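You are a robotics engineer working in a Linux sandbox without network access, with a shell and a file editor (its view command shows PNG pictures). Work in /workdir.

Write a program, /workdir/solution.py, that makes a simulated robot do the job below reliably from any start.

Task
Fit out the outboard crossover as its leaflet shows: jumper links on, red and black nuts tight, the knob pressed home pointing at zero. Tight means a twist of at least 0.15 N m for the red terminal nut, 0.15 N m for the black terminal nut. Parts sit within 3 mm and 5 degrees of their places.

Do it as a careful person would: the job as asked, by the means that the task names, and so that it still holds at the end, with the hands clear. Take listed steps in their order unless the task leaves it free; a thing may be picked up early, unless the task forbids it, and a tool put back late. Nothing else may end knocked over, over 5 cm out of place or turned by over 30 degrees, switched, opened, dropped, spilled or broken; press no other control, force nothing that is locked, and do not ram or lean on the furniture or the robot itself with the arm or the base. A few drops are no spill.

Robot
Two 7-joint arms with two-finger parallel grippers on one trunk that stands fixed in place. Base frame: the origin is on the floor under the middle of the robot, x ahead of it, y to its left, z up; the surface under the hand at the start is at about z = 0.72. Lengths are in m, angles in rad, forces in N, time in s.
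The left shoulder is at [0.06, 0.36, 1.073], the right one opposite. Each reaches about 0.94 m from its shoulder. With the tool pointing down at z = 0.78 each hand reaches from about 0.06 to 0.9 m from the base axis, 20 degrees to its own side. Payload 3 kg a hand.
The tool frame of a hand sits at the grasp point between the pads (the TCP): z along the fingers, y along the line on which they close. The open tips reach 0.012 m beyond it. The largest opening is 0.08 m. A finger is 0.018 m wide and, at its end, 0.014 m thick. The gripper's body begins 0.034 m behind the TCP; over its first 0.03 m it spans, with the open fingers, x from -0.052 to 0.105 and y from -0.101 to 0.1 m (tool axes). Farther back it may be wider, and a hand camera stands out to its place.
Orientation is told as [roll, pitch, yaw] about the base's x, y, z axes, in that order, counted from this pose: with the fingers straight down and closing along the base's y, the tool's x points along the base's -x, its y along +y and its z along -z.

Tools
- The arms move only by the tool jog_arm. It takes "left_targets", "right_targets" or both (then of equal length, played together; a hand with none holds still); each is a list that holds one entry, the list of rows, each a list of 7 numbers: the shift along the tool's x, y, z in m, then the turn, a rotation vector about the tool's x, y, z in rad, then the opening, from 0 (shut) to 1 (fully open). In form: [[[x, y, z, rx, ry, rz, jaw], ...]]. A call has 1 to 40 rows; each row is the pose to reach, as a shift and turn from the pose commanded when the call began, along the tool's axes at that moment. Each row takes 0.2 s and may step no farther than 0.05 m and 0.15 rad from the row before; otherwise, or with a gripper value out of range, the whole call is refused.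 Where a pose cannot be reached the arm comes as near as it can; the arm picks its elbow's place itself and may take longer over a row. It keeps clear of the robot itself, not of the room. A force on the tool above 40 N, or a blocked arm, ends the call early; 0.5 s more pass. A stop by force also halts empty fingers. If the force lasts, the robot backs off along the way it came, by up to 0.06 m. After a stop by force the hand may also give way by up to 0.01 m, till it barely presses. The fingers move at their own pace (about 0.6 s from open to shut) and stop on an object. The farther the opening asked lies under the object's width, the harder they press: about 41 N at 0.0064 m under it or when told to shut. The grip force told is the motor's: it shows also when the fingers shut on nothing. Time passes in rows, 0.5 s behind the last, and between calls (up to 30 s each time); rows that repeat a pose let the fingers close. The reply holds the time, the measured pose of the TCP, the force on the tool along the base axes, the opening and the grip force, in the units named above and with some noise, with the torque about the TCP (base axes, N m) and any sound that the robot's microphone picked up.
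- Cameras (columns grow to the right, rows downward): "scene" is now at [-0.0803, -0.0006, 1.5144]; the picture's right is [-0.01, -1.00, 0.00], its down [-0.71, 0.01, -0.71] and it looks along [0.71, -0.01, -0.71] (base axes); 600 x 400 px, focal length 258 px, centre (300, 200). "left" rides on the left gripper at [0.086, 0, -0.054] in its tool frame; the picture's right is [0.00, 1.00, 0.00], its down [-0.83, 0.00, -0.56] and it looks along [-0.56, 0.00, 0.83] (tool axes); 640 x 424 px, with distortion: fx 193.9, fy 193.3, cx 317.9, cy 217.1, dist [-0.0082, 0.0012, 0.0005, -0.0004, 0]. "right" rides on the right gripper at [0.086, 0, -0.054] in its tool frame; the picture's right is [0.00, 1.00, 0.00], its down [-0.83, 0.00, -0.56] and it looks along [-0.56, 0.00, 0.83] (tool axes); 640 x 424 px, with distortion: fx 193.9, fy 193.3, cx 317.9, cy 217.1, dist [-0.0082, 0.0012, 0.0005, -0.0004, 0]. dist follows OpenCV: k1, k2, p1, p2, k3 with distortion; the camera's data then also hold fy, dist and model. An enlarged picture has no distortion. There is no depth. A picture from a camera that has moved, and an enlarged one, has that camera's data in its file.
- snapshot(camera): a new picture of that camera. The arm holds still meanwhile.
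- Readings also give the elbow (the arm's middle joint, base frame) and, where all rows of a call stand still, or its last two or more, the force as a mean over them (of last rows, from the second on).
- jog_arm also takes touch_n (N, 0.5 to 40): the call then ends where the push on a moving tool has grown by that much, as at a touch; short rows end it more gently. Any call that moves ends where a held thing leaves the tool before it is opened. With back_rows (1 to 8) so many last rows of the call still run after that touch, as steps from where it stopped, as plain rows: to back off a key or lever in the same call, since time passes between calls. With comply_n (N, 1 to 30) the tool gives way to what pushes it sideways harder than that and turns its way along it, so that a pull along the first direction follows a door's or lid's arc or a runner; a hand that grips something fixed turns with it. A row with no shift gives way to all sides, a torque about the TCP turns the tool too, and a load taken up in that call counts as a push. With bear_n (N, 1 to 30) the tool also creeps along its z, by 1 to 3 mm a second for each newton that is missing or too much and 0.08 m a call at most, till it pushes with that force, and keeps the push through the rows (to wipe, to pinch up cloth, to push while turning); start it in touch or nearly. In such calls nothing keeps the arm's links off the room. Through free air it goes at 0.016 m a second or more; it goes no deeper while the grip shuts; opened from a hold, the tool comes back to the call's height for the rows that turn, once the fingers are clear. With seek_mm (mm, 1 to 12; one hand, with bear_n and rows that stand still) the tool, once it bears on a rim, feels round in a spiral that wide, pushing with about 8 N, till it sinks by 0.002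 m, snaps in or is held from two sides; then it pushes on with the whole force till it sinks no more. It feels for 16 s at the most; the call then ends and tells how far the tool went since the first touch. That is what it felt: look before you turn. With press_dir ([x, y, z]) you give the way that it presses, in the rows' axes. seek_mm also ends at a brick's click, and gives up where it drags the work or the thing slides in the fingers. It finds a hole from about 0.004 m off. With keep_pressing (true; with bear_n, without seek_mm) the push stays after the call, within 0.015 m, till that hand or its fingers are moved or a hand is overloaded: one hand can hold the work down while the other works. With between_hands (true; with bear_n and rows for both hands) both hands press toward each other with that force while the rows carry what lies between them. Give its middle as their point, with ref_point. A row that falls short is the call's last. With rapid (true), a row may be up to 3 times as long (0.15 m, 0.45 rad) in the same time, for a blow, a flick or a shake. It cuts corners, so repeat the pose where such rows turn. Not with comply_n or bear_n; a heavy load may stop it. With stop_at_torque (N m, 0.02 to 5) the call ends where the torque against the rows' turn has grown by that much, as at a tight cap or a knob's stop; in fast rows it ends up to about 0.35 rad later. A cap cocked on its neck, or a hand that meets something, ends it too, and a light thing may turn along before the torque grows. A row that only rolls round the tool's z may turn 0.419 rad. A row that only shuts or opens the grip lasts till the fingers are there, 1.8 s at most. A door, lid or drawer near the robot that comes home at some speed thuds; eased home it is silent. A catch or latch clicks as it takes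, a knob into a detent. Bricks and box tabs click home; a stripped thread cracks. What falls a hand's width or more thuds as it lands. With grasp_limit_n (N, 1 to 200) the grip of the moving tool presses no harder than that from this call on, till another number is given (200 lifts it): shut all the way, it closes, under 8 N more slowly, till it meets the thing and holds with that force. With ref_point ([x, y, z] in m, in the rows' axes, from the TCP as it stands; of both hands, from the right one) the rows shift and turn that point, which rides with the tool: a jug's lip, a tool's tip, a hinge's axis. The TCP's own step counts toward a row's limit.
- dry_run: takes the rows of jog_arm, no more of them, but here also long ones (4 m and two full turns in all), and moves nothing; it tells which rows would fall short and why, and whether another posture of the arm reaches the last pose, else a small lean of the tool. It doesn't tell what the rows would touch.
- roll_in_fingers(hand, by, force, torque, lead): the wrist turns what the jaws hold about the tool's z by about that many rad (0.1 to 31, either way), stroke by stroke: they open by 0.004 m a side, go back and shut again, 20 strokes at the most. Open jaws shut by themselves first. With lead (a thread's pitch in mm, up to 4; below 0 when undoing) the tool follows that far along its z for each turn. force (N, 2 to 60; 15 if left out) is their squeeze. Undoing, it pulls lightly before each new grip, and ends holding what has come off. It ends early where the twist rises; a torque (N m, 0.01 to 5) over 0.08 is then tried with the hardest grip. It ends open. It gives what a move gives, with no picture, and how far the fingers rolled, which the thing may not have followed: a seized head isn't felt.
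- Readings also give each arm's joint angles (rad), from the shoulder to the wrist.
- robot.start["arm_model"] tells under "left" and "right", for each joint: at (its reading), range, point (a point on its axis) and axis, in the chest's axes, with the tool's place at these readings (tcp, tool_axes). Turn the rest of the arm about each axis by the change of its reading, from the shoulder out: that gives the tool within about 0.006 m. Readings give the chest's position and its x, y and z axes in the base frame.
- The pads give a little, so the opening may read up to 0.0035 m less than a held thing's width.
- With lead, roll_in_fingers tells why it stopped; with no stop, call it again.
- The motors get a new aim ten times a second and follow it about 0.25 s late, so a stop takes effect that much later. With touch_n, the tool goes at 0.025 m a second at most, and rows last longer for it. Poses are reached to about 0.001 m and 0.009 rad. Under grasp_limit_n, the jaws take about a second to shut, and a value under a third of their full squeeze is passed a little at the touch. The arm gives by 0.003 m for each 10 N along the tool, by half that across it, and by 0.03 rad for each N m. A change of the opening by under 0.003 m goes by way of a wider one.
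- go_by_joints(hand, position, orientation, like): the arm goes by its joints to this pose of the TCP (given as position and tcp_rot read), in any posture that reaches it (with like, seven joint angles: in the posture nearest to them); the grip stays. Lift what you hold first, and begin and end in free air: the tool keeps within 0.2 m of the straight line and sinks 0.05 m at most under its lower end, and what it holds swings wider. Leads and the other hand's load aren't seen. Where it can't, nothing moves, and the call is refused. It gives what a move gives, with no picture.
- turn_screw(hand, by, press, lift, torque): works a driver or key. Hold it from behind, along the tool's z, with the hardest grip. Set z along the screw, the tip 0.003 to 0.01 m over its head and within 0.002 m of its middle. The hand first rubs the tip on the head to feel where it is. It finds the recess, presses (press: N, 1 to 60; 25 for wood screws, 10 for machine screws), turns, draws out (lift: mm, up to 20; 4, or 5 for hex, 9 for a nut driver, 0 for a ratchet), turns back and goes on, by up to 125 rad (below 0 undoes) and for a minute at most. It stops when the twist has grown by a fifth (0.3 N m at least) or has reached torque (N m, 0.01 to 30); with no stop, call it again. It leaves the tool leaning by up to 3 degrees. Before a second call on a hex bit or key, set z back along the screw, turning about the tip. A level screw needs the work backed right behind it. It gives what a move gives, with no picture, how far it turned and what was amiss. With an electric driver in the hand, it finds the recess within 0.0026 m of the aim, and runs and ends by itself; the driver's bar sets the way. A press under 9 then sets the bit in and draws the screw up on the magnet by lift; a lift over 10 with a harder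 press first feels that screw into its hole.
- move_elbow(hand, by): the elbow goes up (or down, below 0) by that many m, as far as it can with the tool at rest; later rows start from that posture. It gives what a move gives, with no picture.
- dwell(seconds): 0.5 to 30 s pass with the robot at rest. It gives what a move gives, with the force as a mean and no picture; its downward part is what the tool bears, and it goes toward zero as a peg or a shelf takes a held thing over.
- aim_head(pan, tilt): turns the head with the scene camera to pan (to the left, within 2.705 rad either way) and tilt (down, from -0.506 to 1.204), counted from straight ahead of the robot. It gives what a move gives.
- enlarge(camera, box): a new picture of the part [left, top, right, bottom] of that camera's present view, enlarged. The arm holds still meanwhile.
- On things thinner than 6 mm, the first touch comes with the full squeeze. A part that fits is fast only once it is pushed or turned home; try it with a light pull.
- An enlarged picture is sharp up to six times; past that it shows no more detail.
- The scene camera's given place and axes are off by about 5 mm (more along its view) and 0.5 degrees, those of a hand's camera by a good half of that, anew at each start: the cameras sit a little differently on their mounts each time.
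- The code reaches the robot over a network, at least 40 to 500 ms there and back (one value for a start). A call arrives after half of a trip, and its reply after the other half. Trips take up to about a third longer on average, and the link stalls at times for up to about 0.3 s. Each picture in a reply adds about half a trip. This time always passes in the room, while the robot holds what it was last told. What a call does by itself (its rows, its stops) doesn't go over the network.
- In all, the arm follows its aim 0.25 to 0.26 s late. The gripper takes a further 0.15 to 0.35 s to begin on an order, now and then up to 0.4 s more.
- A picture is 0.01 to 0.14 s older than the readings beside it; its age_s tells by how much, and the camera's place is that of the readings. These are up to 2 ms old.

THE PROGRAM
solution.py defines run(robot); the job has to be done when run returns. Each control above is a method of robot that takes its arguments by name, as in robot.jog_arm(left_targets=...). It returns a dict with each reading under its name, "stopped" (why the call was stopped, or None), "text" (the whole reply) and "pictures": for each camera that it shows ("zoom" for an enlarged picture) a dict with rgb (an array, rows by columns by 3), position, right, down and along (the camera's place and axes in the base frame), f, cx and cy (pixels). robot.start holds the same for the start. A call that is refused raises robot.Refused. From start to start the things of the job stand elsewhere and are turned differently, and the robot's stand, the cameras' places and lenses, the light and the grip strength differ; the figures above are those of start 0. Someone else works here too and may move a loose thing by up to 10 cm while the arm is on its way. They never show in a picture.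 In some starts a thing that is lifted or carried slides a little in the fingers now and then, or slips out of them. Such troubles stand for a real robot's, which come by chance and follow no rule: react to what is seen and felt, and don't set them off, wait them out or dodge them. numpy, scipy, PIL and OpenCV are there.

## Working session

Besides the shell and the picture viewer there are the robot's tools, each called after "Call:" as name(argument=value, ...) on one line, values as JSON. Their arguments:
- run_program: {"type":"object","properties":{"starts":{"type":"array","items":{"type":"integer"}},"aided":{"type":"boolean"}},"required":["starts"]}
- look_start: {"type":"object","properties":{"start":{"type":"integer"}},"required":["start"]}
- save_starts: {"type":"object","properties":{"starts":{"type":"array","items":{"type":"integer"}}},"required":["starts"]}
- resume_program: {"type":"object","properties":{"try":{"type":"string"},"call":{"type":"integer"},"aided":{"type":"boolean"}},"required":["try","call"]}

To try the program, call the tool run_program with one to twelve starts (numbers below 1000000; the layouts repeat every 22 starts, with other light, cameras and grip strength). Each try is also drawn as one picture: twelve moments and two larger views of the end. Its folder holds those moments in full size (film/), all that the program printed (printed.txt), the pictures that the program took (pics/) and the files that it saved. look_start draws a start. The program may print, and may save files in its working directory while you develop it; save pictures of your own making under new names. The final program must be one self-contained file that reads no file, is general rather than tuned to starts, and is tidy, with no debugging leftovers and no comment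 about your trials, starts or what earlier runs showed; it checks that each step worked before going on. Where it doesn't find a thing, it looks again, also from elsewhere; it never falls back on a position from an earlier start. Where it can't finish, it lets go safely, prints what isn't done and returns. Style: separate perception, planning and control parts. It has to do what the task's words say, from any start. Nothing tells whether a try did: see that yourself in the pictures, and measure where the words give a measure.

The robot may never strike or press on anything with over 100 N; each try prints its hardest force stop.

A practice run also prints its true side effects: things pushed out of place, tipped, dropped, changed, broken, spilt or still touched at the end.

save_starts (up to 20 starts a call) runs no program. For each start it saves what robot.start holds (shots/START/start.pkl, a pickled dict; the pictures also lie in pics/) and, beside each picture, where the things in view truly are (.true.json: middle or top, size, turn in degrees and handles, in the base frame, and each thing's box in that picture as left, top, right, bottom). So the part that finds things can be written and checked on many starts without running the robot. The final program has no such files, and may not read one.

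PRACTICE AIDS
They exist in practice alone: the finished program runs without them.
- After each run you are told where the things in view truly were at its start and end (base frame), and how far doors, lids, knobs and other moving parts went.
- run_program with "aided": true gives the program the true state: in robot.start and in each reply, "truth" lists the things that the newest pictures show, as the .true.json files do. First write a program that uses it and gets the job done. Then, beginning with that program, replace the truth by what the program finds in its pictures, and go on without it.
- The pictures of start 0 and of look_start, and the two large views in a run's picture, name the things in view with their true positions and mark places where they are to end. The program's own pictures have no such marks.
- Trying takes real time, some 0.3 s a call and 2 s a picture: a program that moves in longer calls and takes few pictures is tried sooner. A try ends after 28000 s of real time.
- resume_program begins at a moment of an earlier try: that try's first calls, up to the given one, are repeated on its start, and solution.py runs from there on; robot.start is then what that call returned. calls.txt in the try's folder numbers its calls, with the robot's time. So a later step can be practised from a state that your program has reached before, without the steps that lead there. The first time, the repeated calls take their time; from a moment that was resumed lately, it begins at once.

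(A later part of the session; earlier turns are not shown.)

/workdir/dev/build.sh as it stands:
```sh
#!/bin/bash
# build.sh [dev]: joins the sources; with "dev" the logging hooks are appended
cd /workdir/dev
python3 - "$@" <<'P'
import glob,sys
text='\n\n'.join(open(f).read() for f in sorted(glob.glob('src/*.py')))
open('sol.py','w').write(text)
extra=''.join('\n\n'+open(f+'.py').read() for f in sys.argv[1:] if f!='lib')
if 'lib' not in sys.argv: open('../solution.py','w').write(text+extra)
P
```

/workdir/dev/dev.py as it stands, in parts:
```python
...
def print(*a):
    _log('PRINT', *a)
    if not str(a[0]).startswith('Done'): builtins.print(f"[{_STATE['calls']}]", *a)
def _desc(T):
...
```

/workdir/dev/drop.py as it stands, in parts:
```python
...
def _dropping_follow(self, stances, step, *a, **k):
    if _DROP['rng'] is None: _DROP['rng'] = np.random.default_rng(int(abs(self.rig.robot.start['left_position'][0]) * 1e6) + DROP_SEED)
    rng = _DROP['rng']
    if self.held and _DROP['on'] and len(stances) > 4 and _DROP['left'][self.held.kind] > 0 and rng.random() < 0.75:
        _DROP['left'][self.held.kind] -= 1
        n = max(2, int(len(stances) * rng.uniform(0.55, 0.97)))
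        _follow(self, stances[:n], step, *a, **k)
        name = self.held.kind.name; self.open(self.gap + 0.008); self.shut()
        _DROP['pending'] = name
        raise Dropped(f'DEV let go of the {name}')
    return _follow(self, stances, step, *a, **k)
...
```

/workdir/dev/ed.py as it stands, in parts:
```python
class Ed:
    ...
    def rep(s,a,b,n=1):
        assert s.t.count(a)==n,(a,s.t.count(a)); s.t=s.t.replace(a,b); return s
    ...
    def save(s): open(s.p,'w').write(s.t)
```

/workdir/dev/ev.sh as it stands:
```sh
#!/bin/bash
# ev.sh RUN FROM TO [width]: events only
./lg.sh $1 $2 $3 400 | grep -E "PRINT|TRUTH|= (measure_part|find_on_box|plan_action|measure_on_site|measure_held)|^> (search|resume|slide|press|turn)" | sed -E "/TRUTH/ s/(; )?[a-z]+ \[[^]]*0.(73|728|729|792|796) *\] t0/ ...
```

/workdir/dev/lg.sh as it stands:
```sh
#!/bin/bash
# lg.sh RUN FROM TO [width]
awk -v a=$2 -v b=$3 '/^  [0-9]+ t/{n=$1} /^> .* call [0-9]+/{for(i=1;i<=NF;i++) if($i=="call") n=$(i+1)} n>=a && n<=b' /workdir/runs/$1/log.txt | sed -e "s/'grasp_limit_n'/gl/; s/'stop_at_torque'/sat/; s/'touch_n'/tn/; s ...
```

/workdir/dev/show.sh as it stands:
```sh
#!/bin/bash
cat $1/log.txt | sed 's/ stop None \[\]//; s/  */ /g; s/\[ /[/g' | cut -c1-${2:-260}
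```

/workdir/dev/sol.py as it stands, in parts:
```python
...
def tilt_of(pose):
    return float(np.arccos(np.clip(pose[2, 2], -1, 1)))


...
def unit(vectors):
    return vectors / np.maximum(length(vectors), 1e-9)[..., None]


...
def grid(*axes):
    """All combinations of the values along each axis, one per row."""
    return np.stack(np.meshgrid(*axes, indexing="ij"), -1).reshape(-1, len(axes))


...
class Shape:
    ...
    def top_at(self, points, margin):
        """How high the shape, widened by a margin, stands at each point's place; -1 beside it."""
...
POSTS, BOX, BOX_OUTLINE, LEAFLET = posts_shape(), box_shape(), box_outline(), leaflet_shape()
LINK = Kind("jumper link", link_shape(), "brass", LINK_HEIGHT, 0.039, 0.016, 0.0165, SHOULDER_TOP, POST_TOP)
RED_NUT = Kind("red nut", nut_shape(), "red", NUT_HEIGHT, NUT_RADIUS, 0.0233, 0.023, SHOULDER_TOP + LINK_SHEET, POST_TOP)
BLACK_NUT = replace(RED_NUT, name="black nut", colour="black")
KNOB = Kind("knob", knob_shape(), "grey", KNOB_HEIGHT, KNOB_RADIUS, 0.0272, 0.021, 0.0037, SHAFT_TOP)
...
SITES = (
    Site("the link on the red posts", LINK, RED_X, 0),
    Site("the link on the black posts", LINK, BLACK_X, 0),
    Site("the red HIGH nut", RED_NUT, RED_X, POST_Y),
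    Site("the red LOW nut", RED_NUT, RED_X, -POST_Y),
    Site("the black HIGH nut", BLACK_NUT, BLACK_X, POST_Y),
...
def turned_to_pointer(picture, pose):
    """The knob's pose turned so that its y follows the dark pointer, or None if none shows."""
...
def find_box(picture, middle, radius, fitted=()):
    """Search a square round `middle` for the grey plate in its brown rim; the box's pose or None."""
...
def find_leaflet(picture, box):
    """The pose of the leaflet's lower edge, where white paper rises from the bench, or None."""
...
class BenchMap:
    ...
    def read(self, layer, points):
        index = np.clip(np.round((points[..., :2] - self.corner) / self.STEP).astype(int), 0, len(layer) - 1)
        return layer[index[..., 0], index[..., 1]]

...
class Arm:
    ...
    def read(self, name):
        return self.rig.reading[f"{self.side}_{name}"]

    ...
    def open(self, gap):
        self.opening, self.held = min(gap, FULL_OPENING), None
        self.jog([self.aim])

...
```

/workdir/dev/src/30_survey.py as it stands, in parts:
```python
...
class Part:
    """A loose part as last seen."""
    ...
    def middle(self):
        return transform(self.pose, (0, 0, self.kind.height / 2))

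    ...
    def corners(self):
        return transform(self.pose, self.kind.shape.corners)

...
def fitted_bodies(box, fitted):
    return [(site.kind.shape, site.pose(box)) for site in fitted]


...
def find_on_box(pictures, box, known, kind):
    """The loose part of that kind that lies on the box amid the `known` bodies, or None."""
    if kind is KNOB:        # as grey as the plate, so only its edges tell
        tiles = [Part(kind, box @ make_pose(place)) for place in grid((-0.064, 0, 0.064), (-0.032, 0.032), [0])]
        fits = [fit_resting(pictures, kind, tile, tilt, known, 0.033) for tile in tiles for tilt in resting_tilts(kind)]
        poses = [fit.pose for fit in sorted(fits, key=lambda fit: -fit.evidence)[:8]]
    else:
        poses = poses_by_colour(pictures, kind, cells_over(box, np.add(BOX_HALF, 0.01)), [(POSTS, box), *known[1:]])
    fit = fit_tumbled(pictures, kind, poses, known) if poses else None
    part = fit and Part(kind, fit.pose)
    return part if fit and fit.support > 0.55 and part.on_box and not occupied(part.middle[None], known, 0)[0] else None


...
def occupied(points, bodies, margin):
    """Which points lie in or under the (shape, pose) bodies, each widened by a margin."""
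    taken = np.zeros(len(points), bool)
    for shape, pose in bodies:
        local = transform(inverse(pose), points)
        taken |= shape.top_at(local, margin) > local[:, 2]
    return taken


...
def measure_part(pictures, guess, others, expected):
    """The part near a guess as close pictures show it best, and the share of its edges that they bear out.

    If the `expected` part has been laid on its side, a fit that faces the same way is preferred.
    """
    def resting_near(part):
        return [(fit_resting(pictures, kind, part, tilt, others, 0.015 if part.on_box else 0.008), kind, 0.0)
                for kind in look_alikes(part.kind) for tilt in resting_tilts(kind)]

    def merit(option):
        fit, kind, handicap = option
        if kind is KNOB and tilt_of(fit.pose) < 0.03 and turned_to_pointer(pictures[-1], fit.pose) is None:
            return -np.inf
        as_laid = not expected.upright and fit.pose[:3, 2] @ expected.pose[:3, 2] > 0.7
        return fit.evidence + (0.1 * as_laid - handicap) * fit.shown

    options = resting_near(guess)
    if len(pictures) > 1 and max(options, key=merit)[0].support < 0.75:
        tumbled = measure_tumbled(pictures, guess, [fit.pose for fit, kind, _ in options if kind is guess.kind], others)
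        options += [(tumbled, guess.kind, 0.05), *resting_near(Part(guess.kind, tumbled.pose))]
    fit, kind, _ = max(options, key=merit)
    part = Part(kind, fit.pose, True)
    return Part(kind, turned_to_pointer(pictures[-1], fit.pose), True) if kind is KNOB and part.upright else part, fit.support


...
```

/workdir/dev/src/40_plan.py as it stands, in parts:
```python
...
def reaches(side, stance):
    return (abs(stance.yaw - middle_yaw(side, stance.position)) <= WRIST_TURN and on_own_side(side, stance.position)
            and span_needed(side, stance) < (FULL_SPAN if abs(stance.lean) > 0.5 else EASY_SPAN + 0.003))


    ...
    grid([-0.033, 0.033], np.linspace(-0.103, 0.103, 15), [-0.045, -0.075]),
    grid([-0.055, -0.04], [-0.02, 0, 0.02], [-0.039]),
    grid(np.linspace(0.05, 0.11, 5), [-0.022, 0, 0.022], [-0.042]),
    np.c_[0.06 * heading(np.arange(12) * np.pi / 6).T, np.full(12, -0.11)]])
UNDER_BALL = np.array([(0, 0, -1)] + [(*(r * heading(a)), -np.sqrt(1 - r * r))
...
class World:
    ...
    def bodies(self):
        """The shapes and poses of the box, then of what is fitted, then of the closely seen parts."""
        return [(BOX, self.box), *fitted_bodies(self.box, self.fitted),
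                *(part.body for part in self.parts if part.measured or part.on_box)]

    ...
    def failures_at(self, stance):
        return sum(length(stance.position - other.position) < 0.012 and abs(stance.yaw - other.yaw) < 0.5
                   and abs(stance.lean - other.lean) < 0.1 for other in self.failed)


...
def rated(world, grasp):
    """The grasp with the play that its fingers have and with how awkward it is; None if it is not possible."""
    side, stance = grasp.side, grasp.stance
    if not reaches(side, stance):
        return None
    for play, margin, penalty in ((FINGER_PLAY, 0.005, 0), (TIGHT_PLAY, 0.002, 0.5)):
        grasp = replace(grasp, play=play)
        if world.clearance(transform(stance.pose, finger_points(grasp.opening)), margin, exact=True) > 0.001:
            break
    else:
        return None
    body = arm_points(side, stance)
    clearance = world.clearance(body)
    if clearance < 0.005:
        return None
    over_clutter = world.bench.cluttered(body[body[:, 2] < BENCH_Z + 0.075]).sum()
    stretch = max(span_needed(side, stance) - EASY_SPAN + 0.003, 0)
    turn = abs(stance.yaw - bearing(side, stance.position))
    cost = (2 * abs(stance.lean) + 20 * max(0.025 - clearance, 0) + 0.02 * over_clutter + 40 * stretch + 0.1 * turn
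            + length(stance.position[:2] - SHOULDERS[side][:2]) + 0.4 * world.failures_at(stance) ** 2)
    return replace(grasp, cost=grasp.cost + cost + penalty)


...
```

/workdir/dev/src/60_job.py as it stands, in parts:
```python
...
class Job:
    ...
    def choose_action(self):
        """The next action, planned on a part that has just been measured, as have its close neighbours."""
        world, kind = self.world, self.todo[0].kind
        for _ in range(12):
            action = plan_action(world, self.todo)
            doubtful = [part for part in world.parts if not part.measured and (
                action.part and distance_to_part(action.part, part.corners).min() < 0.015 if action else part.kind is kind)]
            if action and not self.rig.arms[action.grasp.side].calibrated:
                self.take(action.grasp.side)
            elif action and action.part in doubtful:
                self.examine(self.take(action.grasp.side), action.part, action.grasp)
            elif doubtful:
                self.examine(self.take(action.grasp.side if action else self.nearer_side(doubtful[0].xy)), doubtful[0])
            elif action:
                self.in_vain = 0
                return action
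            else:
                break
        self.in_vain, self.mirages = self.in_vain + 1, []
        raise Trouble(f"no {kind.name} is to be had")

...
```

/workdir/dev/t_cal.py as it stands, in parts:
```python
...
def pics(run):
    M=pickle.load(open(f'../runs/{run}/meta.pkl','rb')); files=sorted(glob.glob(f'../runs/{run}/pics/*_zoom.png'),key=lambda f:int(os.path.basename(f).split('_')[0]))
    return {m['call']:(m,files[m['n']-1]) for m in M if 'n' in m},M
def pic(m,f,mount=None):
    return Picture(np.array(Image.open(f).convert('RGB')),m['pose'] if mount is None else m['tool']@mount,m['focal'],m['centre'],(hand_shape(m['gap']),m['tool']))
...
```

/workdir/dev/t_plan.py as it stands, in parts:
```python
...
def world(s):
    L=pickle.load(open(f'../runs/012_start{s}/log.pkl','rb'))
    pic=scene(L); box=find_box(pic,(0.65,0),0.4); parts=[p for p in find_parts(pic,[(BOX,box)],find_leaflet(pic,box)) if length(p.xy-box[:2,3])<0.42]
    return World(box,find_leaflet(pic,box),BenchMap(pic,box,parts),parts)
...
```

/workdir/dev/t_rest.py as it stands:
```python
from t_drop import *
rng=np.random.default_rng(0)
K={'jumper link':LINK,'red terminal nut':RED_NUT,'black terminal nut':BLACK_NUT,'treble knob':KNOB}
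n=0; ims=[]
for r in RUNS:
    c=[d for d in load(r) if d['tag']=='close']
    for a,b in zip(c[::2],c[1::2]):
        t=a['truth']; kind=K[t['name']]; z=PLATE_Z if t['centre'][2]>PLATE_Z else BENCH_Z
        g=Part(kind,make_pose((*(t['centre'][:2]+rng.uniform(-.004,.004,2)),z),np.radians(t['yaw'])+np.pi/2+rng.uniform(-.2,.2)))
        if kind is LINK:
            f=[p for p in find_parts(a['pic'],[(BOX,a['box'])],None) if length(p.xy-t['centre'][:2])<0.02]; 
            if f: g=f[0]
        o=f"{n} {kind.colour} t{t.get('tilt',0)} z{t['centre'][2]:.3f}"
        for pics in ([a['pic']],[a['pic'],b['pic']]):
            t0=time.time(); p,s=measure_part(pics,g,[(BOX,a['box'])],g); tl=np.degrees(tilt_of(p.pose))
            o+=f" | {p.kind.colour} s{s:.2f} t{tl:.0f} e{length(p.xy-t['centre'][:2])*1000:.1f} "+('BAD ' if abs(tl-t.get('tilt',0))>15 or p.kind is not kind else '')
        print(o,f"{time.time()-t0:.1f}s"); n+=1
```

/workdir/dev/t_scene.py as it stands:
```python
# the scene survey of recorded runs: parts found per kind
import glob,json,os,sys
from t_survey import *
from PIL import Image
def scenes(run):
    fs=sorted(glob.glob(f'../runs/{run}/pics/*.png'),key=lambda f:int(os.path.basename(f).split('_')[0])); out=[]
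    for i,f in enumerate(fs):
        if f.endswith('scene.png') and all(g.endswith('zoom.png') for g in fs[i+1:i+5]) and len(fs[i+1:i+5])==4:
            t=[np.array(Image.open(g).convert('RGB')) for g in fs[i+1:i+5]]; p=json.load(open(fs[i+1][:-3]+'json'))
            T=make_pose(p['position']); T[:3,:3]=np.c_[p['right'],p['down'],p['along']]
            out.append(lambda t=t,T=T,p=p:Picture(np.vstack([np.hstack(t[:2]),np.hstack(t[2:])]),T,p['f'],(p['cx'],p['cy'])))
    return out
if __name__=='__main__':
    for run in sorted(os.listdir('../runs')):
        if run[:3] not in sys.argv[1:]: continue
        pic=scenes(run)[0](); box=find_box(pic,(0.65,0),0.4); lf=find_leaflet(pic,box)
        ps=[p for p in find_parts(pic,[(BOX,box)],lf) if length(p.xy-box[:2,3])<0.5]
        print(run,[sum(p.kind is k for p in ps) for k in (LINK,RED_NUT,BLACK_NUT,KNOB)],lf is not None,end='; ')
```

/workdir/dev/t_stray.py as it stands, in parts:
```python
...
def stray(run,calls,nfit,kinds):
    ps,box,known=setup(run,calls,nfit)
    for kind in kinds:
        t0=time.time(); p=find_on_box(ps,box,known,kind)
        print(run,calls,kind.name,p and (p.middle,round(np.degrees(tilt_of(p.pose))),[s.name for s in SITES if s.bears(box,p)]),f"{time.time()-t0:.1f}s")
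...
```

View /tmp/m.png

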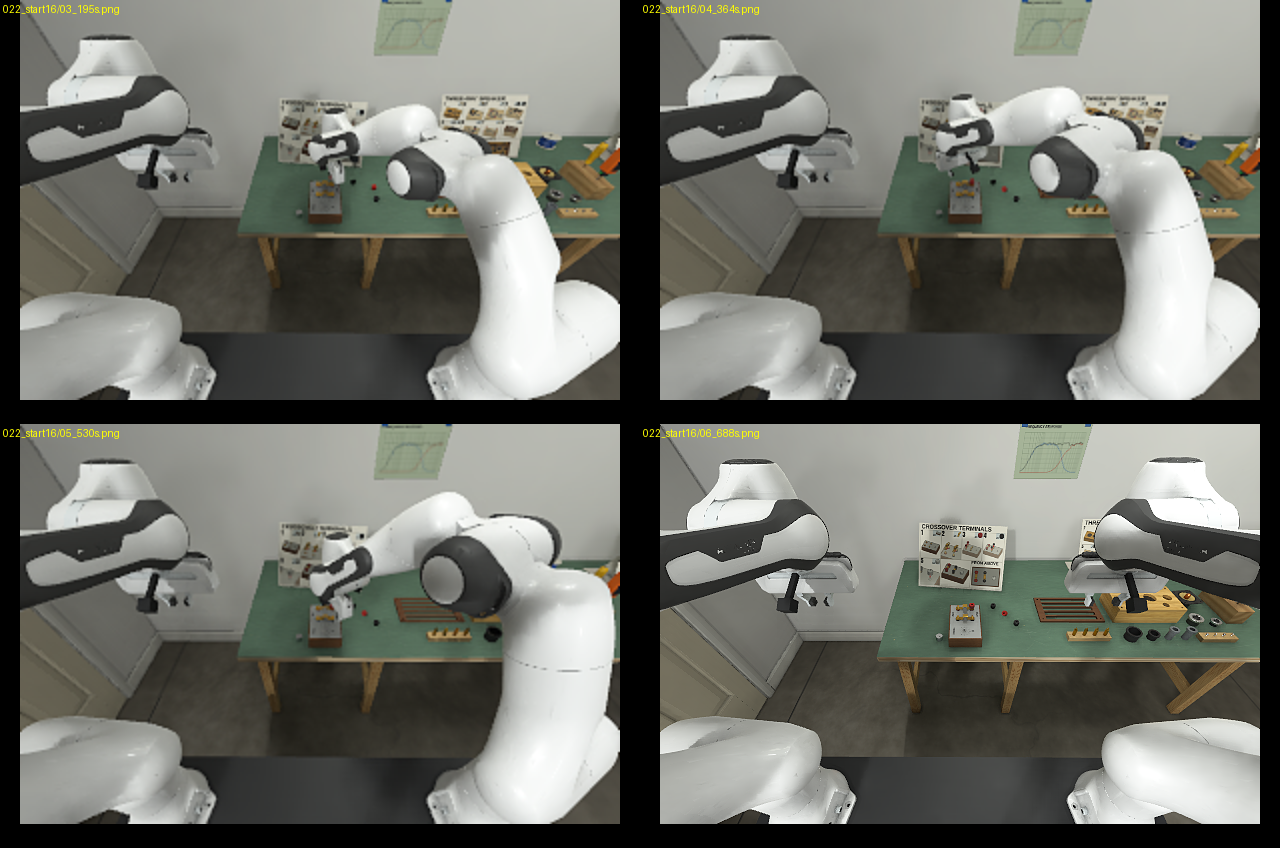

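```bash
cd /workdir/dev; python3 - <<'E'
from ed import Ed
e=Ed('30_survey.py')
e.rep('''        taken |= shape.top_at(local, margin) > local[:, 2]
    return taken
''','''        taken |= (shape.top_at(local, margin) > local[:, 2]) & (local[:, 2] > shape.corners[:, 2].min())
    return taken


def collides(part, bodies):
    """Whether the part would have to reach into any of the bodies."""
    inner = np.vstack([part.corners + 0.002 * unit(part.middle - part.corners), part.middle])
    return occupied(inner + (0, 0, 0.001), bodies, -0.001).mean() > 0.03
''')
e.rep('''and part.on_box and not occupied(part.middle[None], known, 0)[0] else None''','''and part.on_box and not collides(part, known) else None''')
e.rep('''        if kind is KNOB and tilt_of(fit.pose) < 0.03 and turned_to_pointer(pictures[-1], fit.pose) is None:
            return -np.inf
''','''        part = Part(kind, fit.pose)
        if collides(part, others) or kind is KNOB and part.upright and turned_to_pointer(pictures[-1], fit.pose) is None:
            return -np.inf
''')
e.rep('''    fit, kind, _ = max(options, key=merit)
    part = Part(kind, fit.pose, True)
    return Part(kind, turned_to_pointer(pictures[-1], fit.pose), True) if kind is KNOB and part.upright else part, fit.support
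''','''    fit, kind, _ = best = max(options, key=merit)
    if merit(best) == -np.inf:
        return guess, 0.0
    pointing = kind is KNOB and Part(kind, fit.pose).upright
    return Part(kind, turned_to_pointer(pictures[-1], fit.pose) if pointing else fit.pose, True), fit.support
''')
e.save()
e=Ed('40_plan.py')
e.rep('''    grid([-0.055, -0.04], [-0.02, 0, 0.02], [-0.039]),
    grid(np.linspace(0.05, 0.11, 5), [-0.022, 0, 0.022], [-0.042]),
''','''    grid([-0.055, -0.04], [-0.02, 0, 0.02], [-0.039, -0.055, -0.07]),
    grid(np.linspace(0.05, 0.11, 5), [-0.022, 0, 0.022], [-0.042, -0.058, -0.074, -0.09]),
''')
e.rep('''    if not reaches(side, stance):
        return None
    for play''','''    if not reaches(side, stance) or world.failures_at(stance) > 1:
        return None
    for play''')
e.rep('''+ 0.4 * world.failures_at(stance) ** 2)
    return replace''','''+ 0.4 * world.failures_at(stance))
    return replace''')
e.save()
e=Ed('60_job.py')
e.rep('''        self.in_vain, self.mirages = self.in_vain + 1, []
''','''        self.in_vain, self.mirages, world.failed = self.in_vain + 1, [], []
''')
e.save()
E
./build.sh lib; python3 - <<'E'
from t_stray import *
def st(run,calls,fit,kind):
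    P,M=pics(run); ps=[pic(*P[c]) for c in calls]
    box=[m for m in M if m.get('fit')=='box' and m['call'] and m['call']<=calls[0] and m['support']>0.55][-1]['pose']
    known=[(BOX,box),*fitted_bodies(box,[SITES[i] for i in fit])]
    p=find_on_box(ps,box,known,kind); print(run,calls,p and (p.middle,np.degrees(tilt_of(p.pose))))
P,M=pics('022_start16'); c=sorted(P)
st('022_start16',(393,396,399),(0,1,2),RED_NUT); st('022_start16',(393,396,399),(0,1,3),RED_NUT)
st('022_start16',(563,566,569),(0,1,2),RED_NUT)
stray('021_start2',(632,635,638),4,(BLACK_NUT,)); stray('021_start2',(544,547,550),3,(RED_NUT,)); stray('021_start13',(83,86,89),0,(LINK,))
E
python3 t_rest.py | awk '/BAD/{print} END{print NR" cases"}'; grep -n "Done\|> search" ../runs/022_start16/log.txt | head -8; ./lg.sh 022_start16 552 566 150 | head -12
```

```text
022_start16 (393, 396, 399) None
022_start16 (393, 396, 399) (array([ 0.743, -0.044,  0.794]), np.float64(2.709442999055237))
022_start16 (563, 566, 569) None
021_start2 (632, 635, 638) black nut (array([ 0.668, -0.044,  0.803]), 1, ['the black HIGH nut']) 4.0s
021_start2 (544, 547, 550) red nut (array([ 0.718, -0.084,  0.788]), 0, []) 3.7s
021_start13 (83, 86, 89) jumper link None 4.3s
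34 cases
82:PRINT Done: the link on the black posts.
128:PRINT Done: the link on the red posts.
247:PRINT Done: the red HIGH nut.
273:> search_parts [] call 201 real 256
322:> search_parts [] call 248 real 297
361:> search_parts [] call 286 real 331
397:> search_parts [] call 321 real 369
432:> search_parts [] call 355 real 410
> read_scene [] call 552 real 697
 fit box picS s0.54 n238 [672.5 -15. 778. ] yaw 0.2 tilt 0.0
 fit box picS s0.80 n322 [673.8 -14.9 778. ] yaw -179.8 tilt 0.0
 = read_scene box [673.8 -14.9 778. ] yaw -179.8 tilt 0.0 leaflet [964. 8.5 720. ] yaw -6.0 tilt 0.0 red[ 0.769 -0.194] black[ 0.818 -0.147] black[ 0.
> search_parts [] call 552 real 698
 553 t1000 r n0 GO p[ 674.1 -14.7 1065.1] y0.51 l-0.00 q0.0 gap49.7 g0 F[0.2, -0.5, 0.7] T0.04 
 554 t1002 r n7 p[675.2 -10.3 878.9] y0.51 l-0.00 q0.0 gap49.7 g0 F[-0.1, -0.3, -0.9] T0.01 
 555 t1003 r n2 p[675.2 -10.3 879. ] y0.51 l-0.00 q0.0 gap49.7 g0 F[-0.8, 0.2, -0.1] T0.0 
 556 t1004 r n2 p[674.2 -16.4 877.4] y0.52 l0.00 q0.0 gap49.7 g0 F[-0.3, -0.1, 0.5] T-0.03 
 fit box pic558 s0.83 n321 [674. -15. 778.] yaw -179.9 tilt 0.0
> view_box ['right'] call 558 real 704
 559 t1010 r n14 p[621.5 -50.3 917.1] y-0.98 l0.00 q-0.3 gap79.9 g0 F[0.4, 0.4, 0.5] T-0.01 
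```

```bash
cd /workdir/dev; sed -i 's/occupied(inner + (0, 0, 0.001), bodies, -0.001)/occupied(inner + (0, 0, 0.0025), bodies, -0.001)/' src/30_survey.py; ./build.sh lib; python3 - <<'E'
from t_stray import *
def st(run,calls,fit,kind):
    P,M=pics(run); ps=[pic(*P[c]) for c in calls]
    box=[m for m in M if m.get('fit')=='box' and m['call'] and m['call']<=calls[0] and m['support']>0.55][-1]['pose']
    known=[(BOX,box),*fitted_bodies(box,[SITES[i] for i in fit])]
    p=find_on_box(ps,box,known,kind); print(run,calls,p and (p.middle,np.degrees(tilt_of(p.pose))))
P,M=pics('022_start16'); c=sorted(P)
tr=[(a,b,d) for a,b,d in zip(c,c[1:],c[2:]) if 200<a<600 and b-a==3 and d-b==3 and P[a][0]['tool'][2,3]>0.91]
for t in tr: st('022_start16',t,(0,1,2),RED_NUT)
stray('021_start13',(83,86,89),0,(LINK,))
E
python3 t_plan.py; ./build.sh dev drop
```

```text
022_start16 (208, 211, 214) None
022_start16 (259, 262, 265) None
022_start16 (293, 296, 299) None
022_start16 (362, 365, 368) None
022_start16 (396, 399, 402) None
022_start16 (428, 431, 434) None
022_start16 (462, 465, 468) None
022_start16 (494, 497, 500) None
022_start16 (524, 527, 530) None
022_start16 (563, 566, 569) None
021_start13 (83, 86, 89) jumper link (array([0.551, 0.075, 0.785]), 1, []) 4.7s
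0 l BOXl-6,0w16 mvbral3l-0.3 l mvredr3 l BOXl-4,-4w16 r r mvblar11l-0.3 l l 0.4s
3 l BOXl-7,2w16 mvbral3l-0.3 l l mvredr20l-0.15 l mvblar14 l STUCKblack 0.7s
5 mvbral3l-0.15 l BOXr-2,0w16 mvbral5 l r r r mvblar1l-0.15 r l 0.2s
7 r mvbral5l0.45 l r mvredl7l-0.45 l l r r 0.2s
10 l l r r r r r 0.0s
11 l mvredr8 BOXr-4,-10w16 mvbral21l-0.3 r l r r mvblar6l-0.15 r r 1.1s
13 r l r mvredl9l-0.45 l r l r 0.2s
14 l BOXr-4,1w16 l r mvredr28l-0.45 l r r l 0.3s
17 l l r mvredl3l-0.15 l l mvblal7l-0.45 l r 0.4s
18 l BOXl-3,0w16 mvbral10l0.6 l r r r r l 0.2s
```

```bash
cd /workdir/dev; python3 - <<'E'
s=open('dev.py').read()
s=s.replace("""    if not str(a[0]).startswith('Done'): builtins.print(f"[{_STATE['calls']}]", *a)""","""    _STATE['troubles'] = _STATE.get('troubles', 0) + str(a[0]).startswith('Trying')
    if not str(a[0]).startswith(('Done', 'Trying')): builtins.print(f"[{_STATE['calls']}] {_STATE['troubles']} retries;", *a)""")
open('dev.py','w').write(s)
E
./build.sh dev drop
```

```text
(no output)
```

Call:
run_program(starts=[2,9,13,4,11,6,18,14], aided=true)

```text
start 2: the program ran to its end; ended at 1430 s after 758 calls; force stops 0; side effects: none; picture: runs/023_start2/film.png
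truly, at the start (base frame, m): outboard crossover middle [0.707, 0.041, 0.759], turned 179.0 degrees; jumper link middle [0.622, 0.189, 0.728], turned -120.0 degrees; jumper link middle [0.767, 0.272, 0.728], turned -8.0 degrees; red terminal nut middle [0.699, -0.095, 0.73], turned -14.0 degrees; red terminal nut middle [0.778, -0.216, 0.73], turned -83.0 degrees; black terminal nut middle [0.83, -0.161, 0.73], turned 173.0 degrees; black terminal nut middle [0.63, -0.236, 0.73], turned -67.0 degrees; treble knob middle [0.698, 0.299, 0.729], turned 12.0 degrees; grille peg middle [0.63, -0.407, 0.755], turned -90.0 degrees; grille peg middle [0.63, -0.449, 0.755], turned -90.0 degrees; grille peg middle [0.63, -0.491, 0.755], turned -90.0 degrees; peg block middle [0.63, -0.47, 0.73], turned -90.0 degrees; grille peg middle [0.63, -0.533, 0.755], turned -90.0 degrees
truly, at the end (base frame, m): outboard crossover middle [0.66, 0.026, 0.759], turned 178.0 degrees; jumper link middle [0.666, 0.027, 0.792], turned 178.0 degrees; jumper link middle [0.727, 0.023, 0.792], turned 178.0 degrees; red terminal nut middle [0.729, 0.053, 0.796], turned 2.0 degrees; red terminal nut middle [0.727, -0.005, 0.796], turned 23.0 degrees; black terminal nut middle [0.667, 0.055, 0.796], turned -114.0 degrees; black terminal nut middle [0.665, -0.003, 0.796], turned 5.0 degrees; treble knob middle [0.6, 0.033, 0.791], turned 178.0 degrees
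[758] 7 retries; All parts are fitted.

start 9: the program ran to its end; ended at 2460 s after 1276 calls; force stops 0; side effects: none; picture: runs/023_start9/film.png
truly, at the start (base frame, m): outboard crossover middle [0.77, -0.078, 0.759], turned 164.0 degrees; jumper link middle [0.745, 0.08, 0.728], turned -174.0 degrees; jumper link middle [0.633, 0.175, 0.728], turned -123.0 degrees; red terminal nut middle [0.661, -0.253, 0.73], turned 117.0 degrees; red terminal nut middle [0.839, -0.28, 0.73], turned 113.0 degrees; black terminal nut middle [0.725, -0.249, 0.73], turned -81.0 degrees; black terminal nut middle [0.604, -0.284, 0.73], turned 175.0 degrees; treble knob middle [0.647, 0.066, 0.729], turned -82.0 degrees; grille peg middle [0.63, -0.557, 0.755], turned -90.0 degrees
truly, at the end (base frame, m): outboard crossover middle [0.735, -0.148, 0.759], turned 152.0 degrees; jumper link middle [0.74, -0.151, 0.792], turned 152.0 degrees; jumper link middle [0.795, -0.179, 0.792], turned 152.0 degrees; red terminal nut middle [0.782, -0.205, 0.796], turned 172.0 degrees; red terminal nut middle [0.809, -0.154, 0.796], turned -156.0 degrees; black terminal nut middle [0.727, -0.176, 0.796], turned -50.0 degrees; black terminal nut middle [0.754, -0.125, 0.796], turned -107.0 degrees; treble knob middle [0.684, -0.117, 0.79], turned 154.0 degrees
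[1276] 11 retries; All parts are fitted.

start 13: the program ran to its end; ended at 1149 s after 627 calls; force stops 1, the hardest at 40 N; side effects: none; picture: runs/023_start13/film.png
truly, at the start (base frame, m): outboard crossover middle [0.606, 0.086, 0.759], turned -109.0 degrees; jumper link middle [0.393, 0.156, 0.728], turned 27.0 degrees; jumper link middle [0.401, -0.065, 0.728], turned 95.0 degrees; red terminal nut middle [0.613, -0.093, 0.73], turned -94.0 degrees; red terminal nut middle [0.845, 0.096, 0.73], turned -53.0 degrees; black terminal nut middle [0.738, -0.003, 0.73], turned 128.0 degrees; black terminal nut middle [0.76, 0.116, 0.73], turned -79.0 degrees; treble knob middle [0.457, 0.019, 0.729], turned 36.0 degrees; leaflet middle [0.544, 0.359, 0.853], turned 3.0 degrees
truly, at the end (base frame, m): outboard crossover middle [0.606, 0.087, 0.759], turned -109.0 degrees; jumper link middle [0.608, 0.093, 0.792], turned 70.0 degrees; jumper link middle [0.629, 0.151, 0.792], turned -110.0 degrees; red terminal nut middle [0.656, 0.141, 0.796], turned -69.0 degrees; red terminal nut middle [0.601, 0.16, 0.796], turned -66.0 degrees; black terminal nut middle [0.636, 0.083, 0.796], turned 109.0 degrees; black terminal nut middle [0.581, 0.102, 0.796], turned 34.0 degrees; treble knob middle [0.583, 0.031, 0.791], turned -108.0 degrees; leaflet middle [0.544, 0.359, 0.853], turned 3.0 degrees
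[627] 5 retries; All parts are fitted.

start 4: the program ran to its end; ended at 1328 s after 694 calls; force stops 0; side effects: none; picture: runs/023_start4/film.png
truly, at the start (base frame, m): outboard crossover middle [0.781, 0.011, 0.759], turned -163.0 degrees; jumper link middle [0.839, 0.169, 0.728], turned -26.0 degrees; jumper link middle [0.737, 0.222, 0.728], turned 103.0 degrees; red terminal nut middle [0.651, -0.132, 0.73], turned 168.0 degrees; red terminal nut middle [0.608, -0.28, 0.73], turned 78.0 degrees; black terminal nut middle [0.82, -0.129, 0.73], turned -136.0 degrees; black terminal nut middle [0.703, -0.245, 0.73], turned 105.0 degrees; treble knob middle [0.606, 0.087, 0.729], turned -57.0 degrees; grille peg middle [0.63, -0.507, 0.755], turned -90.0 degrees
truly, at the end (base frame, m): outboard crossover middle [0.688, -0.019, 0.759], turned -156.0 degrees; jumper link middle [0.751, 0.01, 0.792], turned 24.0 degrees; jumper link middle [0.693, -0.017, 0.792], turned 24.0 degrees; red terminal nut middle [0.738, 0.036, 0.796], turned -169.0 degrees; red terminal nut middle [0.762, -0.017, 0.796], turned -155.0 degrees; black terminal nut middle [0.706, -0.043, 0.796], turned -143.0 degrees; black terminal nut middle [0.682, 0.01, 0.796], turned 178.0 degrees; treble knob middle [0.632, -0.04, 0.791], turned -156.0 degrees
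[694] 6 retries; All parts are fitted.

start 11: the program ran to its end; ended at 1899 s after 981 calls; force stops 0; side effects: none; picture: runs/023_start11/film.png
truly, at the start (base frame, m): outboard crossover middle [0.805, -0.048, 0.759], turned -14.0 degrees; jumper link middle [0.845, 0.075, 0.728], turned -80.0 degrees; jumper link middle [0.685, 0.218, 0.728], turned 148.0 degrees; red terminal nut middle [0.617, -0.043, 0.73], turned -164.0 degrees; red terminal nut middle [0.807, -0.21, 0.73], turned 67.0 degrees; black terminal nut middle [0.616, -0.114, 0.73], turned -5.0 degrees; black terminal nut middle [0.744, -0.316, 0.73], turned 96.0 degrees; treble knob middle [0.688, 0.08, 0.729], turned -10.0 degrees; grille peg middle [0.63, -0.507, 0.755], turned -90.0 degrees; grille peg middle [0.63, -0.549, 0.755], turned -90.0 degrees; grille peg middle [0.63, -0.591, 0.755], turned -90.0 degrees; peg block middle [0.63, -0.57, 0.73], turned -90.0 degrees; grille peg middle [0.63, -0.633, 0.755], turned -90.0 degrees
truly, at the end (base frame, m): outboard crossover middle [0.74, -0.147, 0.759], turned 29.0 degrees; jumper link middle [0.735, -0.149, 0.792], turned -152.0 degrees; jumper link middle [0.68, -0.179, 0.792], turned -152.0 degrees; red terminal nut middle [0.667, -0.154, 0.796], turned -59.0 degrees; red terminal nut middle [0.695, -0.205, 0.796], turned -146.0 degrees; black terminal nut middle [0.749, -0.175, 0.796], turned 156.0 degrees; black terminal nut middle [0.721, -0.124, 0.796], turned 95.0 degrees; treble knob middle [0.795, -0.121, 0.791], turned 29.0 degrees
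[981] 10 retries; All parts are fitted.

start 6: the program ran to its end; ended at 974 s after 567 calls; force stops 0; side effects: tp red1 on the floor; picture: runs/023_start6/film.png
truly, at the start (base frame, m): outboard crossover middle [0.789, 0.029, 0.759], turned -92.0 degrees; jumper link middle [0.814, 0.194, 0.728], turned -83.0 degrees; jumper link middle [0.801, 0.29, 0.728], turned 80.0 degrees; red terminal nut middle [0.826, -0.123, 0.73], turned -110.0 degrees; red terminal nut middle [0.672, -0.213, 0.73], turned 62.0 degrees; black terminal nut middle [0.725, -0.131, 0.73], turned 115.0 degrees; black terminal nut middle [0.749, -0.268, 0.73], turned 164.0 degrees; treble knob middle [0.665, 0.131, 0.729], turned 19.0 degrees; grille peg middle [0.63, -0.457, 0.755], turned -90.0 degrees
truly, at the end (base frame, m): outboard crossover middle [0.712, 0.022, 0.759], turned -69.0 degrees; jumper link middle [0.687, 0.085, 0.792], turned -69.0 degrees; jumper link middle [0.71, 0.027, 0.792], turned 111.0 degrees; red terminal nut middle [0.661, 0.075, 0.796], turned -90.0 degrees; red terminal nut middle [0.506, 0.045, 0.012], turned -79.0 degrees; black terminal nut middle [0.725, -0.131, 0.73], turned 115.0 degrees; black terminal nut middle [0.749, -0.268, 0.73], turned 164.0 degrees; treble knob middle [0.65, 0.174, 0.729], turned 20.0 degrees
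[567] 6 retries; Not done: the red HIGH nut, the black HIGH nut, the black LOW nut, the knob.

start 18: the program ran to its end; ended at 1903 s after 950 calls; force stops 0; side effects: none; picture: runs/023_start18/film.png
truly, at the start (base frame, m): outboard crossover middle [0.715, -0.028, 0.759], turned -98.0 degrees; jumper link middle [0.849, 0.1, 0.728], turned -158.0 degrees; jumper link middle [0.676, 0.172, 0.728], turned -24.0 degrees; red terminal nut middle [0.648, -0.205, 0.73], turned 136.0 degrees; red terminal nut middle [0.801, -0.302, 0.73], turned -22.0 degrees; black terminal nut middle [0.713, -0.193, 0.73], turned 108.0 degrees; black terminal nut middle [0.782, -0.247, 0.73], turned 82.0 degrees; treble knob middle [0.601, 0.197, 0.729], turned -57.0 degrees; grille peg middle [0.63, -0.507, 0.755], turned -90.0 degrees; grille peg middle [0.63, -0.549, 0.755], turned -90.0 degrees; grille peg middle [0.63, -0.591, 0.755], turned -90.0 degrees; peg block middle [0.63, -0.57, 0.73], turned -90.0 degrees; grille peg middle [0.63, -0.633, 0.755], turned -90.0 degrees
truly, at the end (base frame, m): outboard crossover middle [0.698, -0.037, 0.759], turned -90.0 degrees; jumper link middle [0.697, -0.031, 0.792], turned -90.0 degrees; jumper link middle [0.699, 0.031, 0.792], turned -91.0 degrees; red terminal nut middle [0.67, 0.031, 0.796], turned -148.0 degrees; red terminal nut middle [0.728, 0.03, 0.796], turned -2.0 degrees; black terminal nut middle [0.669, -0.031, 0.796], turned 122.0 degrees; black terminal nut middle [0.727, -0.032, 0.796], turned 158.0 degrees; treble knob middle [0.693, -0.097, 0.791], turned -90.0 degrees
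[950] 9 retries; All parts are fitted.

start 14: the program ran to its end; ended at 1506 s after 792 calls; force stops 0; side effects: none; picture: runs/023_start14/film.png
truly, at the start (base frame, m): outboard crossover middle [0.739, 0.008, 0.759], turned 158.0 degrees; jumper link middle [0.661, 0.174, 0.728], turned -166.0 degrees; jumper link middle [0.811, 0.235, 0.728], turned 175.0 degrees; red terminal nut middle [0.815, -0.129, 0.73], turned 81.0 degrees; red terminal nut middle [0.912, -0.205, 0.73], turned -1.0 degrees; black terminal nut middle [0.764, -0.161, 0.73], turned -163.0 degrees; black terminal nut middle [0.653, -0.202, 0.73], turned -55.0 degrees; treble knob middle [0.576, 0.21, 0.729], turned -130.0 degrees; grille peg middle [0.63, -0.457, 0.755], turned -90.0 degrees; grille peg middle [0.63, -0.499, 0.755], turned -90.0 degrees; grille peg middle [0.63, -0.541, 0.755], turned -90.0 degrees; peg block middle [0.63, -0.52, 0.73], turned -90.0 degrees; grille peg middle [0.63, -0.583, 0.755], turned -90.0 degrees
truly, at the end (base frame, m): outboard crossover middle [0.683, 0.005, 0.759], turned 157.0 degrees; jumper link middle [0.688, 0.003, 0.792], turned 157.0 degrees; jumper link middle [0.745, -0.022, 0.792], turned 157.0 degrees; red terminal nut middle [0.757, 0.005, 0.796], turned 176.0 degrees; red terminal nut middle [0.734, -0.048, 0.796], turned 65.0 degrees; black terminal nut middle [0.677, -0.024, 0.796], turned -143.0 degrees; black terminal nut middle [0.7, 0.03, 0.796], turned 22.0 degrees; treble knob middle [0.629, 0.032, 0.791], turned 157.0 degrees
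[792] 8 retries; All parts are fitted.
```

```bash
cd /workdir/dev; for s in 2 9 13 4 11 6 18 14; do echo "== $s: $(grep -E '^PRINT (Trying|While)' ../runs/023_start$s/log.txt | sed 's/PRINT Trying again: //; s/DEV let go of the/DROP/; s/the //g' | cut -c1-60 | tr '\n' ' ')"; done; grep -n "passed its limit" ../runs/023_start*/log.txt | cut -c1-200; ./ev.sh 023_start6 150 400 200 | head -24
```

```text
== 2: DROP jumper link. DROP jumper link. DROP red nut. fingers stopped at 0 mm instead of 23 mm. DROP black nut. DROP knob. DROP knob. 
== 9: DROP jumper link. box would not slide. box would not slide. fingers stopped at 0 mm instead of 16 mm. fingers stopped at 0 mm instead of 16 mm. fingers stopped at 0 mm instead of 16 mm. DROP jumper link. jumper link slipped out of fingers. DROP red nut. DROP black nut. DROP knob. 
== 13: fingers stopped at 0 mm instead of 16 mm. jumper link slipped out of fingers. DROP jumper link. left hand did not arrive: stopped in row 16 (left hand): for DROP red nut. 
== 4: DROP jumper link. DROP red nut. DROP black nut. fingers stopped at 0 mm instead of 23 mm. DROP knob. DROP knob. 
== 11: DROP jumper link. box would not slide. box would not slide. box would not slide. DROP jumper link. DROP red nut. DROP black nut. DROP knob. left hand did not arrive: out of reach. DROP knob. 
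== 6: DROP jumper link. DROP jumper link. DROP red nut. no red nut is to be had. no red nut is to be had. no red nut is to be had. 
== 18: DROP jumper link. fingers stopped at 0 mm instead of 16 mm. fingers stopped at 0 mm instead of 16 mm. DROP jumper link. fingers stopped at 0 mm instead of 16 mm. jumper link is not where it was seen. fingers stopped at 0 mm instead of 23 mm. DROP red nut. DROP black nut. 
== 14: DROP jumper link. DROP jumper link. jumper link slipped out of fingers. jumper link slipped out of fingers. jumper link slipped out of fingers. DROP black nut. knob slipped out of fingers. DROP knob. 
../runs/023_start13/log.txt:294:  238 t411 l n23  p[ 680.5  448.9 1067.4] y0.14 l-0.00 q-0.1 gap79.7 g0 F[0.1, -4.3, 0.4] T0.01 stopped in row 16 (left hand): the force on the tool passed its limit at
../runs/023_start13/log.txt:295:PRINT Trying again: the left hand did not arrive: stopped in row 16 (left hand): the force on the tool passed its limit at 40 N (the readings are from after the stop); 
 = plan_action left jumper link the link on the black posts goal None at [0.8229 0.1786 0.7365] y-0.12 l0 w0.016 play0.016
 = part 1 views jumper link s0.99 mid [824.2 178.2 727.8] yaw -97 tilt 0
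 = plan_action left jumper link the link on the black posts goal None at [0.8242 0.1782 0.7365] y-0.12 l0 w0.016 play0.016
PRINT DEV let go of the jumper link.
 TRUTH 
> search_parts [] call 179 real 260
 = find_on_box jumper link [0.71 0.027 0.791] tilt 0
> resume ['the link on the black posts'] call 242 real 340
 = on_site [-5.9 0.1 6.1] yaw -0.3 tilt 0.7
 = on_site [-5.9 0.1 6.1] yaw -0.3 tilt 0.7
PRINT Done: the link on the black posts.
 TRUTH 
> search_parts [] call 260 real 356
 = find_on_box red nut None
 = plan_action right red nut the red LOW nut goal None at [ 0.6738 -0.2139 0.743 ] y0.26 l0 w0.0233 play0.016
 = part 1 views red nut s0.90 mid [ 672.5 -213. 730. ] yaw -0 tilt 0
 = plan_action right red nut the red LOW nut goal None at [ 0.6725 -0.213 0.743 ] y0.26 l0 w0.0233 play0.016
PRINT DEV let go of the red nut.
 TRUTH ; red [0.506 0.045 0.012] t90
> search_parts [] call 294 real 406
 = find_on_box red nut None
> resume ['the red LOW nut'] call 349 real 466
 = on_site None
 = plan_action right red nut None goal (([ 0.8129, -0.1543, 0.7429]), (2.72), 0.15) at [ 0.8279 -0.1243 0.7429] y2.72 l0.15 w0.0233 play0.016
```

```bash
cd /workdir/dev; ./lg.sh 023_start6 280 290 150 | grep -v "^ fit\|^ =" | head; echo; ./lg.sh 023_start13 205 242 190 | grep -v "^ fit" | cut -c1-190 | tail -32; python3 - <<'E'
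from t_scene import *
pic=scenes('023_start13')[0](); box=find_box(pic,(0.65,0),0.4); print(find_leaflet(pic,box)[:3,3])
E
grep -m2 "= read_scene" ../runs/023_start13/log.txt | cut -c1-140
```

```text
 280 t470 r n5 p[ 671.2 -213.8 772.6] y0.26 l0.00 q0.0 gap39.6 g0 F[0.6, -0.2, 0.5] T-0.01 
 281 t473 r n9 {tn: 5.0} p[ 671.8 -213.4 742.6] y0.26 l0.00 q0.0 gap39.6 g0 F[0.9, 0.1, 0.1] T0.03 
 282 t474 r n2 p[ 671.8 -213.4 742.8] y0.26 l0.00 q0.0 gap39.6 g0 F[0.0, 0.7, -0.3] T0.02 
 283 t475 r n1 {gl: 200} p[ 671.8 -213.4 742.7] y0.26 l0.00 q0.0 gap22.6 g44 F[0.2, -0.2, -0.2] T-0.04 
> put_on ['right', 'the red LOW nut'] call 283 real 390
> line_up ['right', 'the red LOW nut'] call 283 real 390
 284 t479 r n18 p[663.8 21.8 839.7] y1.61 l0.00 q0.3 gap22.6 g44 F[0.0, 0.5, -0.3] T0.03 
 285 t480 r n1 p[663.6 21.3 839.7] y1.61 l0.00 q0.3 gap30.7 g0 F[0.6, 0.8, 0.3] T0.01 
 286 t482 r n1 {gl: 200} p[663.6 21.3 839.6] y1.61 l0.00 q0.3 gap0.3 g30 F[0.6, 0.6, 0.1] T-0.01 thud, thud
PRINT Trying again: DEV let go of the red nut.

 = plan_action left jumper link the link on the red posts goal None at [0.3783 0.0521 0.7365] y0.27 l0 w0.016 play0.016
> examine ['left', 'jumper link'] call 215 real 327
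 216 t377 l n22 p[378.1 51.5 838.2] y0.27 l0.00 q-0.9 gap79.8 g0 F[0.1, 0.6, -0.1] T0.0 
 = measure_part 1 views jumper link s0.93 mid [378.5 53. 727.8] yaw -74 tilt 0
 = plan_action left jumper link the link on the red posts goal None at [0.3785 0.053 0.7365] y0.28 l0 w0.016 play0.016
> pick_up ['left', 'jumper link'] call 218 real 332
 219 t382 l n0 GO p[378.7 52.1 838.4] y0.27 l-0.00 q0.0 gap79.8 g0 F[0.1, 0.6, -0.4] T0.0 
 220 t384 l n5 p[378.1 53.8 768. ] y0.28 l0.00 q0.0 gap32.1 g0 F[0.3, 0.5, -0.4] T-0.03 
 221 t386 l n9 {tn: 5.0} p[378.4 53.3 736.9] y0.28 l0.00 q0.0 gap32.1 g0 F[0.2, 0.1, -0.1] T-0.01 
 222 t388 l n2 p[378.4 53.3 737. ] y0.28 l0.00 q0.0 gap32.1 g0 F[0.0, -0.5, -0.1] T-0.02 
 223 t389 l n1 {gl: 200} p[378.4 53.3 736.9] y0.28 l0.00 q0.0 gap15.6 g32 F[-0.1, -0.9, 0.2] T0.01 
> put_on ['left', 'the link on the red posts'] call 223 real 338
> line_up ['left', 'the link on the red posts'] call 223 real 338
 224 t393 l n21 p[628.1 151.1 826.5] y-0.33 l-0.00 q0.1 gap15.6 g32 F[0.5, 1.0, 0.1] T-0.01 
 = measure_held [-0.6 -0. 17.4] yaw 90.0 tilt 0.0 from [ 0. 0. 16.5] yaw 90.0 tilt 0.0
 229 t398 l n5 {tn: 5.0} p[628. 150.4 819. ] y-0.34 l-0.00 q0.1 gap15.6 g32 F[-0.2, 0.3, -0.2] T0.01 
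 230 t401 l n12 {tn: 5.0} p[629.2 150.2 800.7] y-0.34 l-0.00 q0.1 gap15.6 g32 F[-0.1, -0.9, 0.8] T0.01 STOP 12 the force on the tool changed by as much as was asked; the commanded pose now l
> make_fast ['left', 'the link on the red posts'] call 230 real 352
 231 t402 l n1 p[629.2 150.2 800.6] y-0.34 l-0.00 q0.1 gap25.9 g0 F[-0.4, 0.2, 0.5] T0.0 
 232 t404 l n4 p[628.7 150. 838.2] y-0.34 l-0.00 q0.1 gap25.9 g0 F[0.4, -0.3, 0.3] T0.01 
> inspect ['left', 'the link on the red posts'] call 232 real 353
 233 t405 l n3 p[628.5 150.4 847.9] y-0.34 l-0.00 q0.1 gap25.9 g0 F[0.0, -0.8, 0.3] T0.02 
 = measure_on_site [-67.9 0.1 6.3] yaw -0.0 tilt 1.0
PRINT Done: the link on the red posts.
 = plan_action None
> examine ['left', 'jumper link'] call 237 real 357
 238 t411 l n23 p[ 680.5 448.9 1067.4] y0.14 l-0.00 q-0.1 gap79.7 g0 F[0.1, -4.3, 0.4] T0.01 STOP 16 the force on the tool passed its limit at 40 N (the readings are from after the stop) 
PRINT Trying again: the left hand did not arrive: STOP 16 the force on the tool passed its limit at 40 N (the readings are from after the stop)
> recover [] call 238 real 359
> survey [] call 238 real 359
 239 t414 l n0 GO p[ 379.8 330.6 1129.6] y-0.00 l-0.01 q0.0 gap79.7 g0 F[-0.4, 1.0, 0.5] T0.03 
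 TRUTH jumper [0.393 0.156 0.728] t0; jumper [0.629 0.15 0.792] t0; red [ 0.613 -0.093 0.73 ] t0; red [0.845 0.096 0.73 ] t0; black [ 0.738 -0.003 0.73 ] t0; black [0.76 0.116 0.73 ] t0; tre
[0.567 0.262 0.72 ]
    = read_scene box [620.6  84.3 778. ] yaw -109.8 tilt 0.0 leaflet [566.6 262.3 720. ] yaw 92.0 tilt 0.0 brass[0.406 0.157] brass[ 0.409 -
    = read_scene box [606.5  86.5 778. ] yaw -109.8 tilt 0.0 leaflet [552.5 264.5 720. ] yaw 92.0 tilt 0.0 brass[0.392 0.159] brass[ 0.395 -
```

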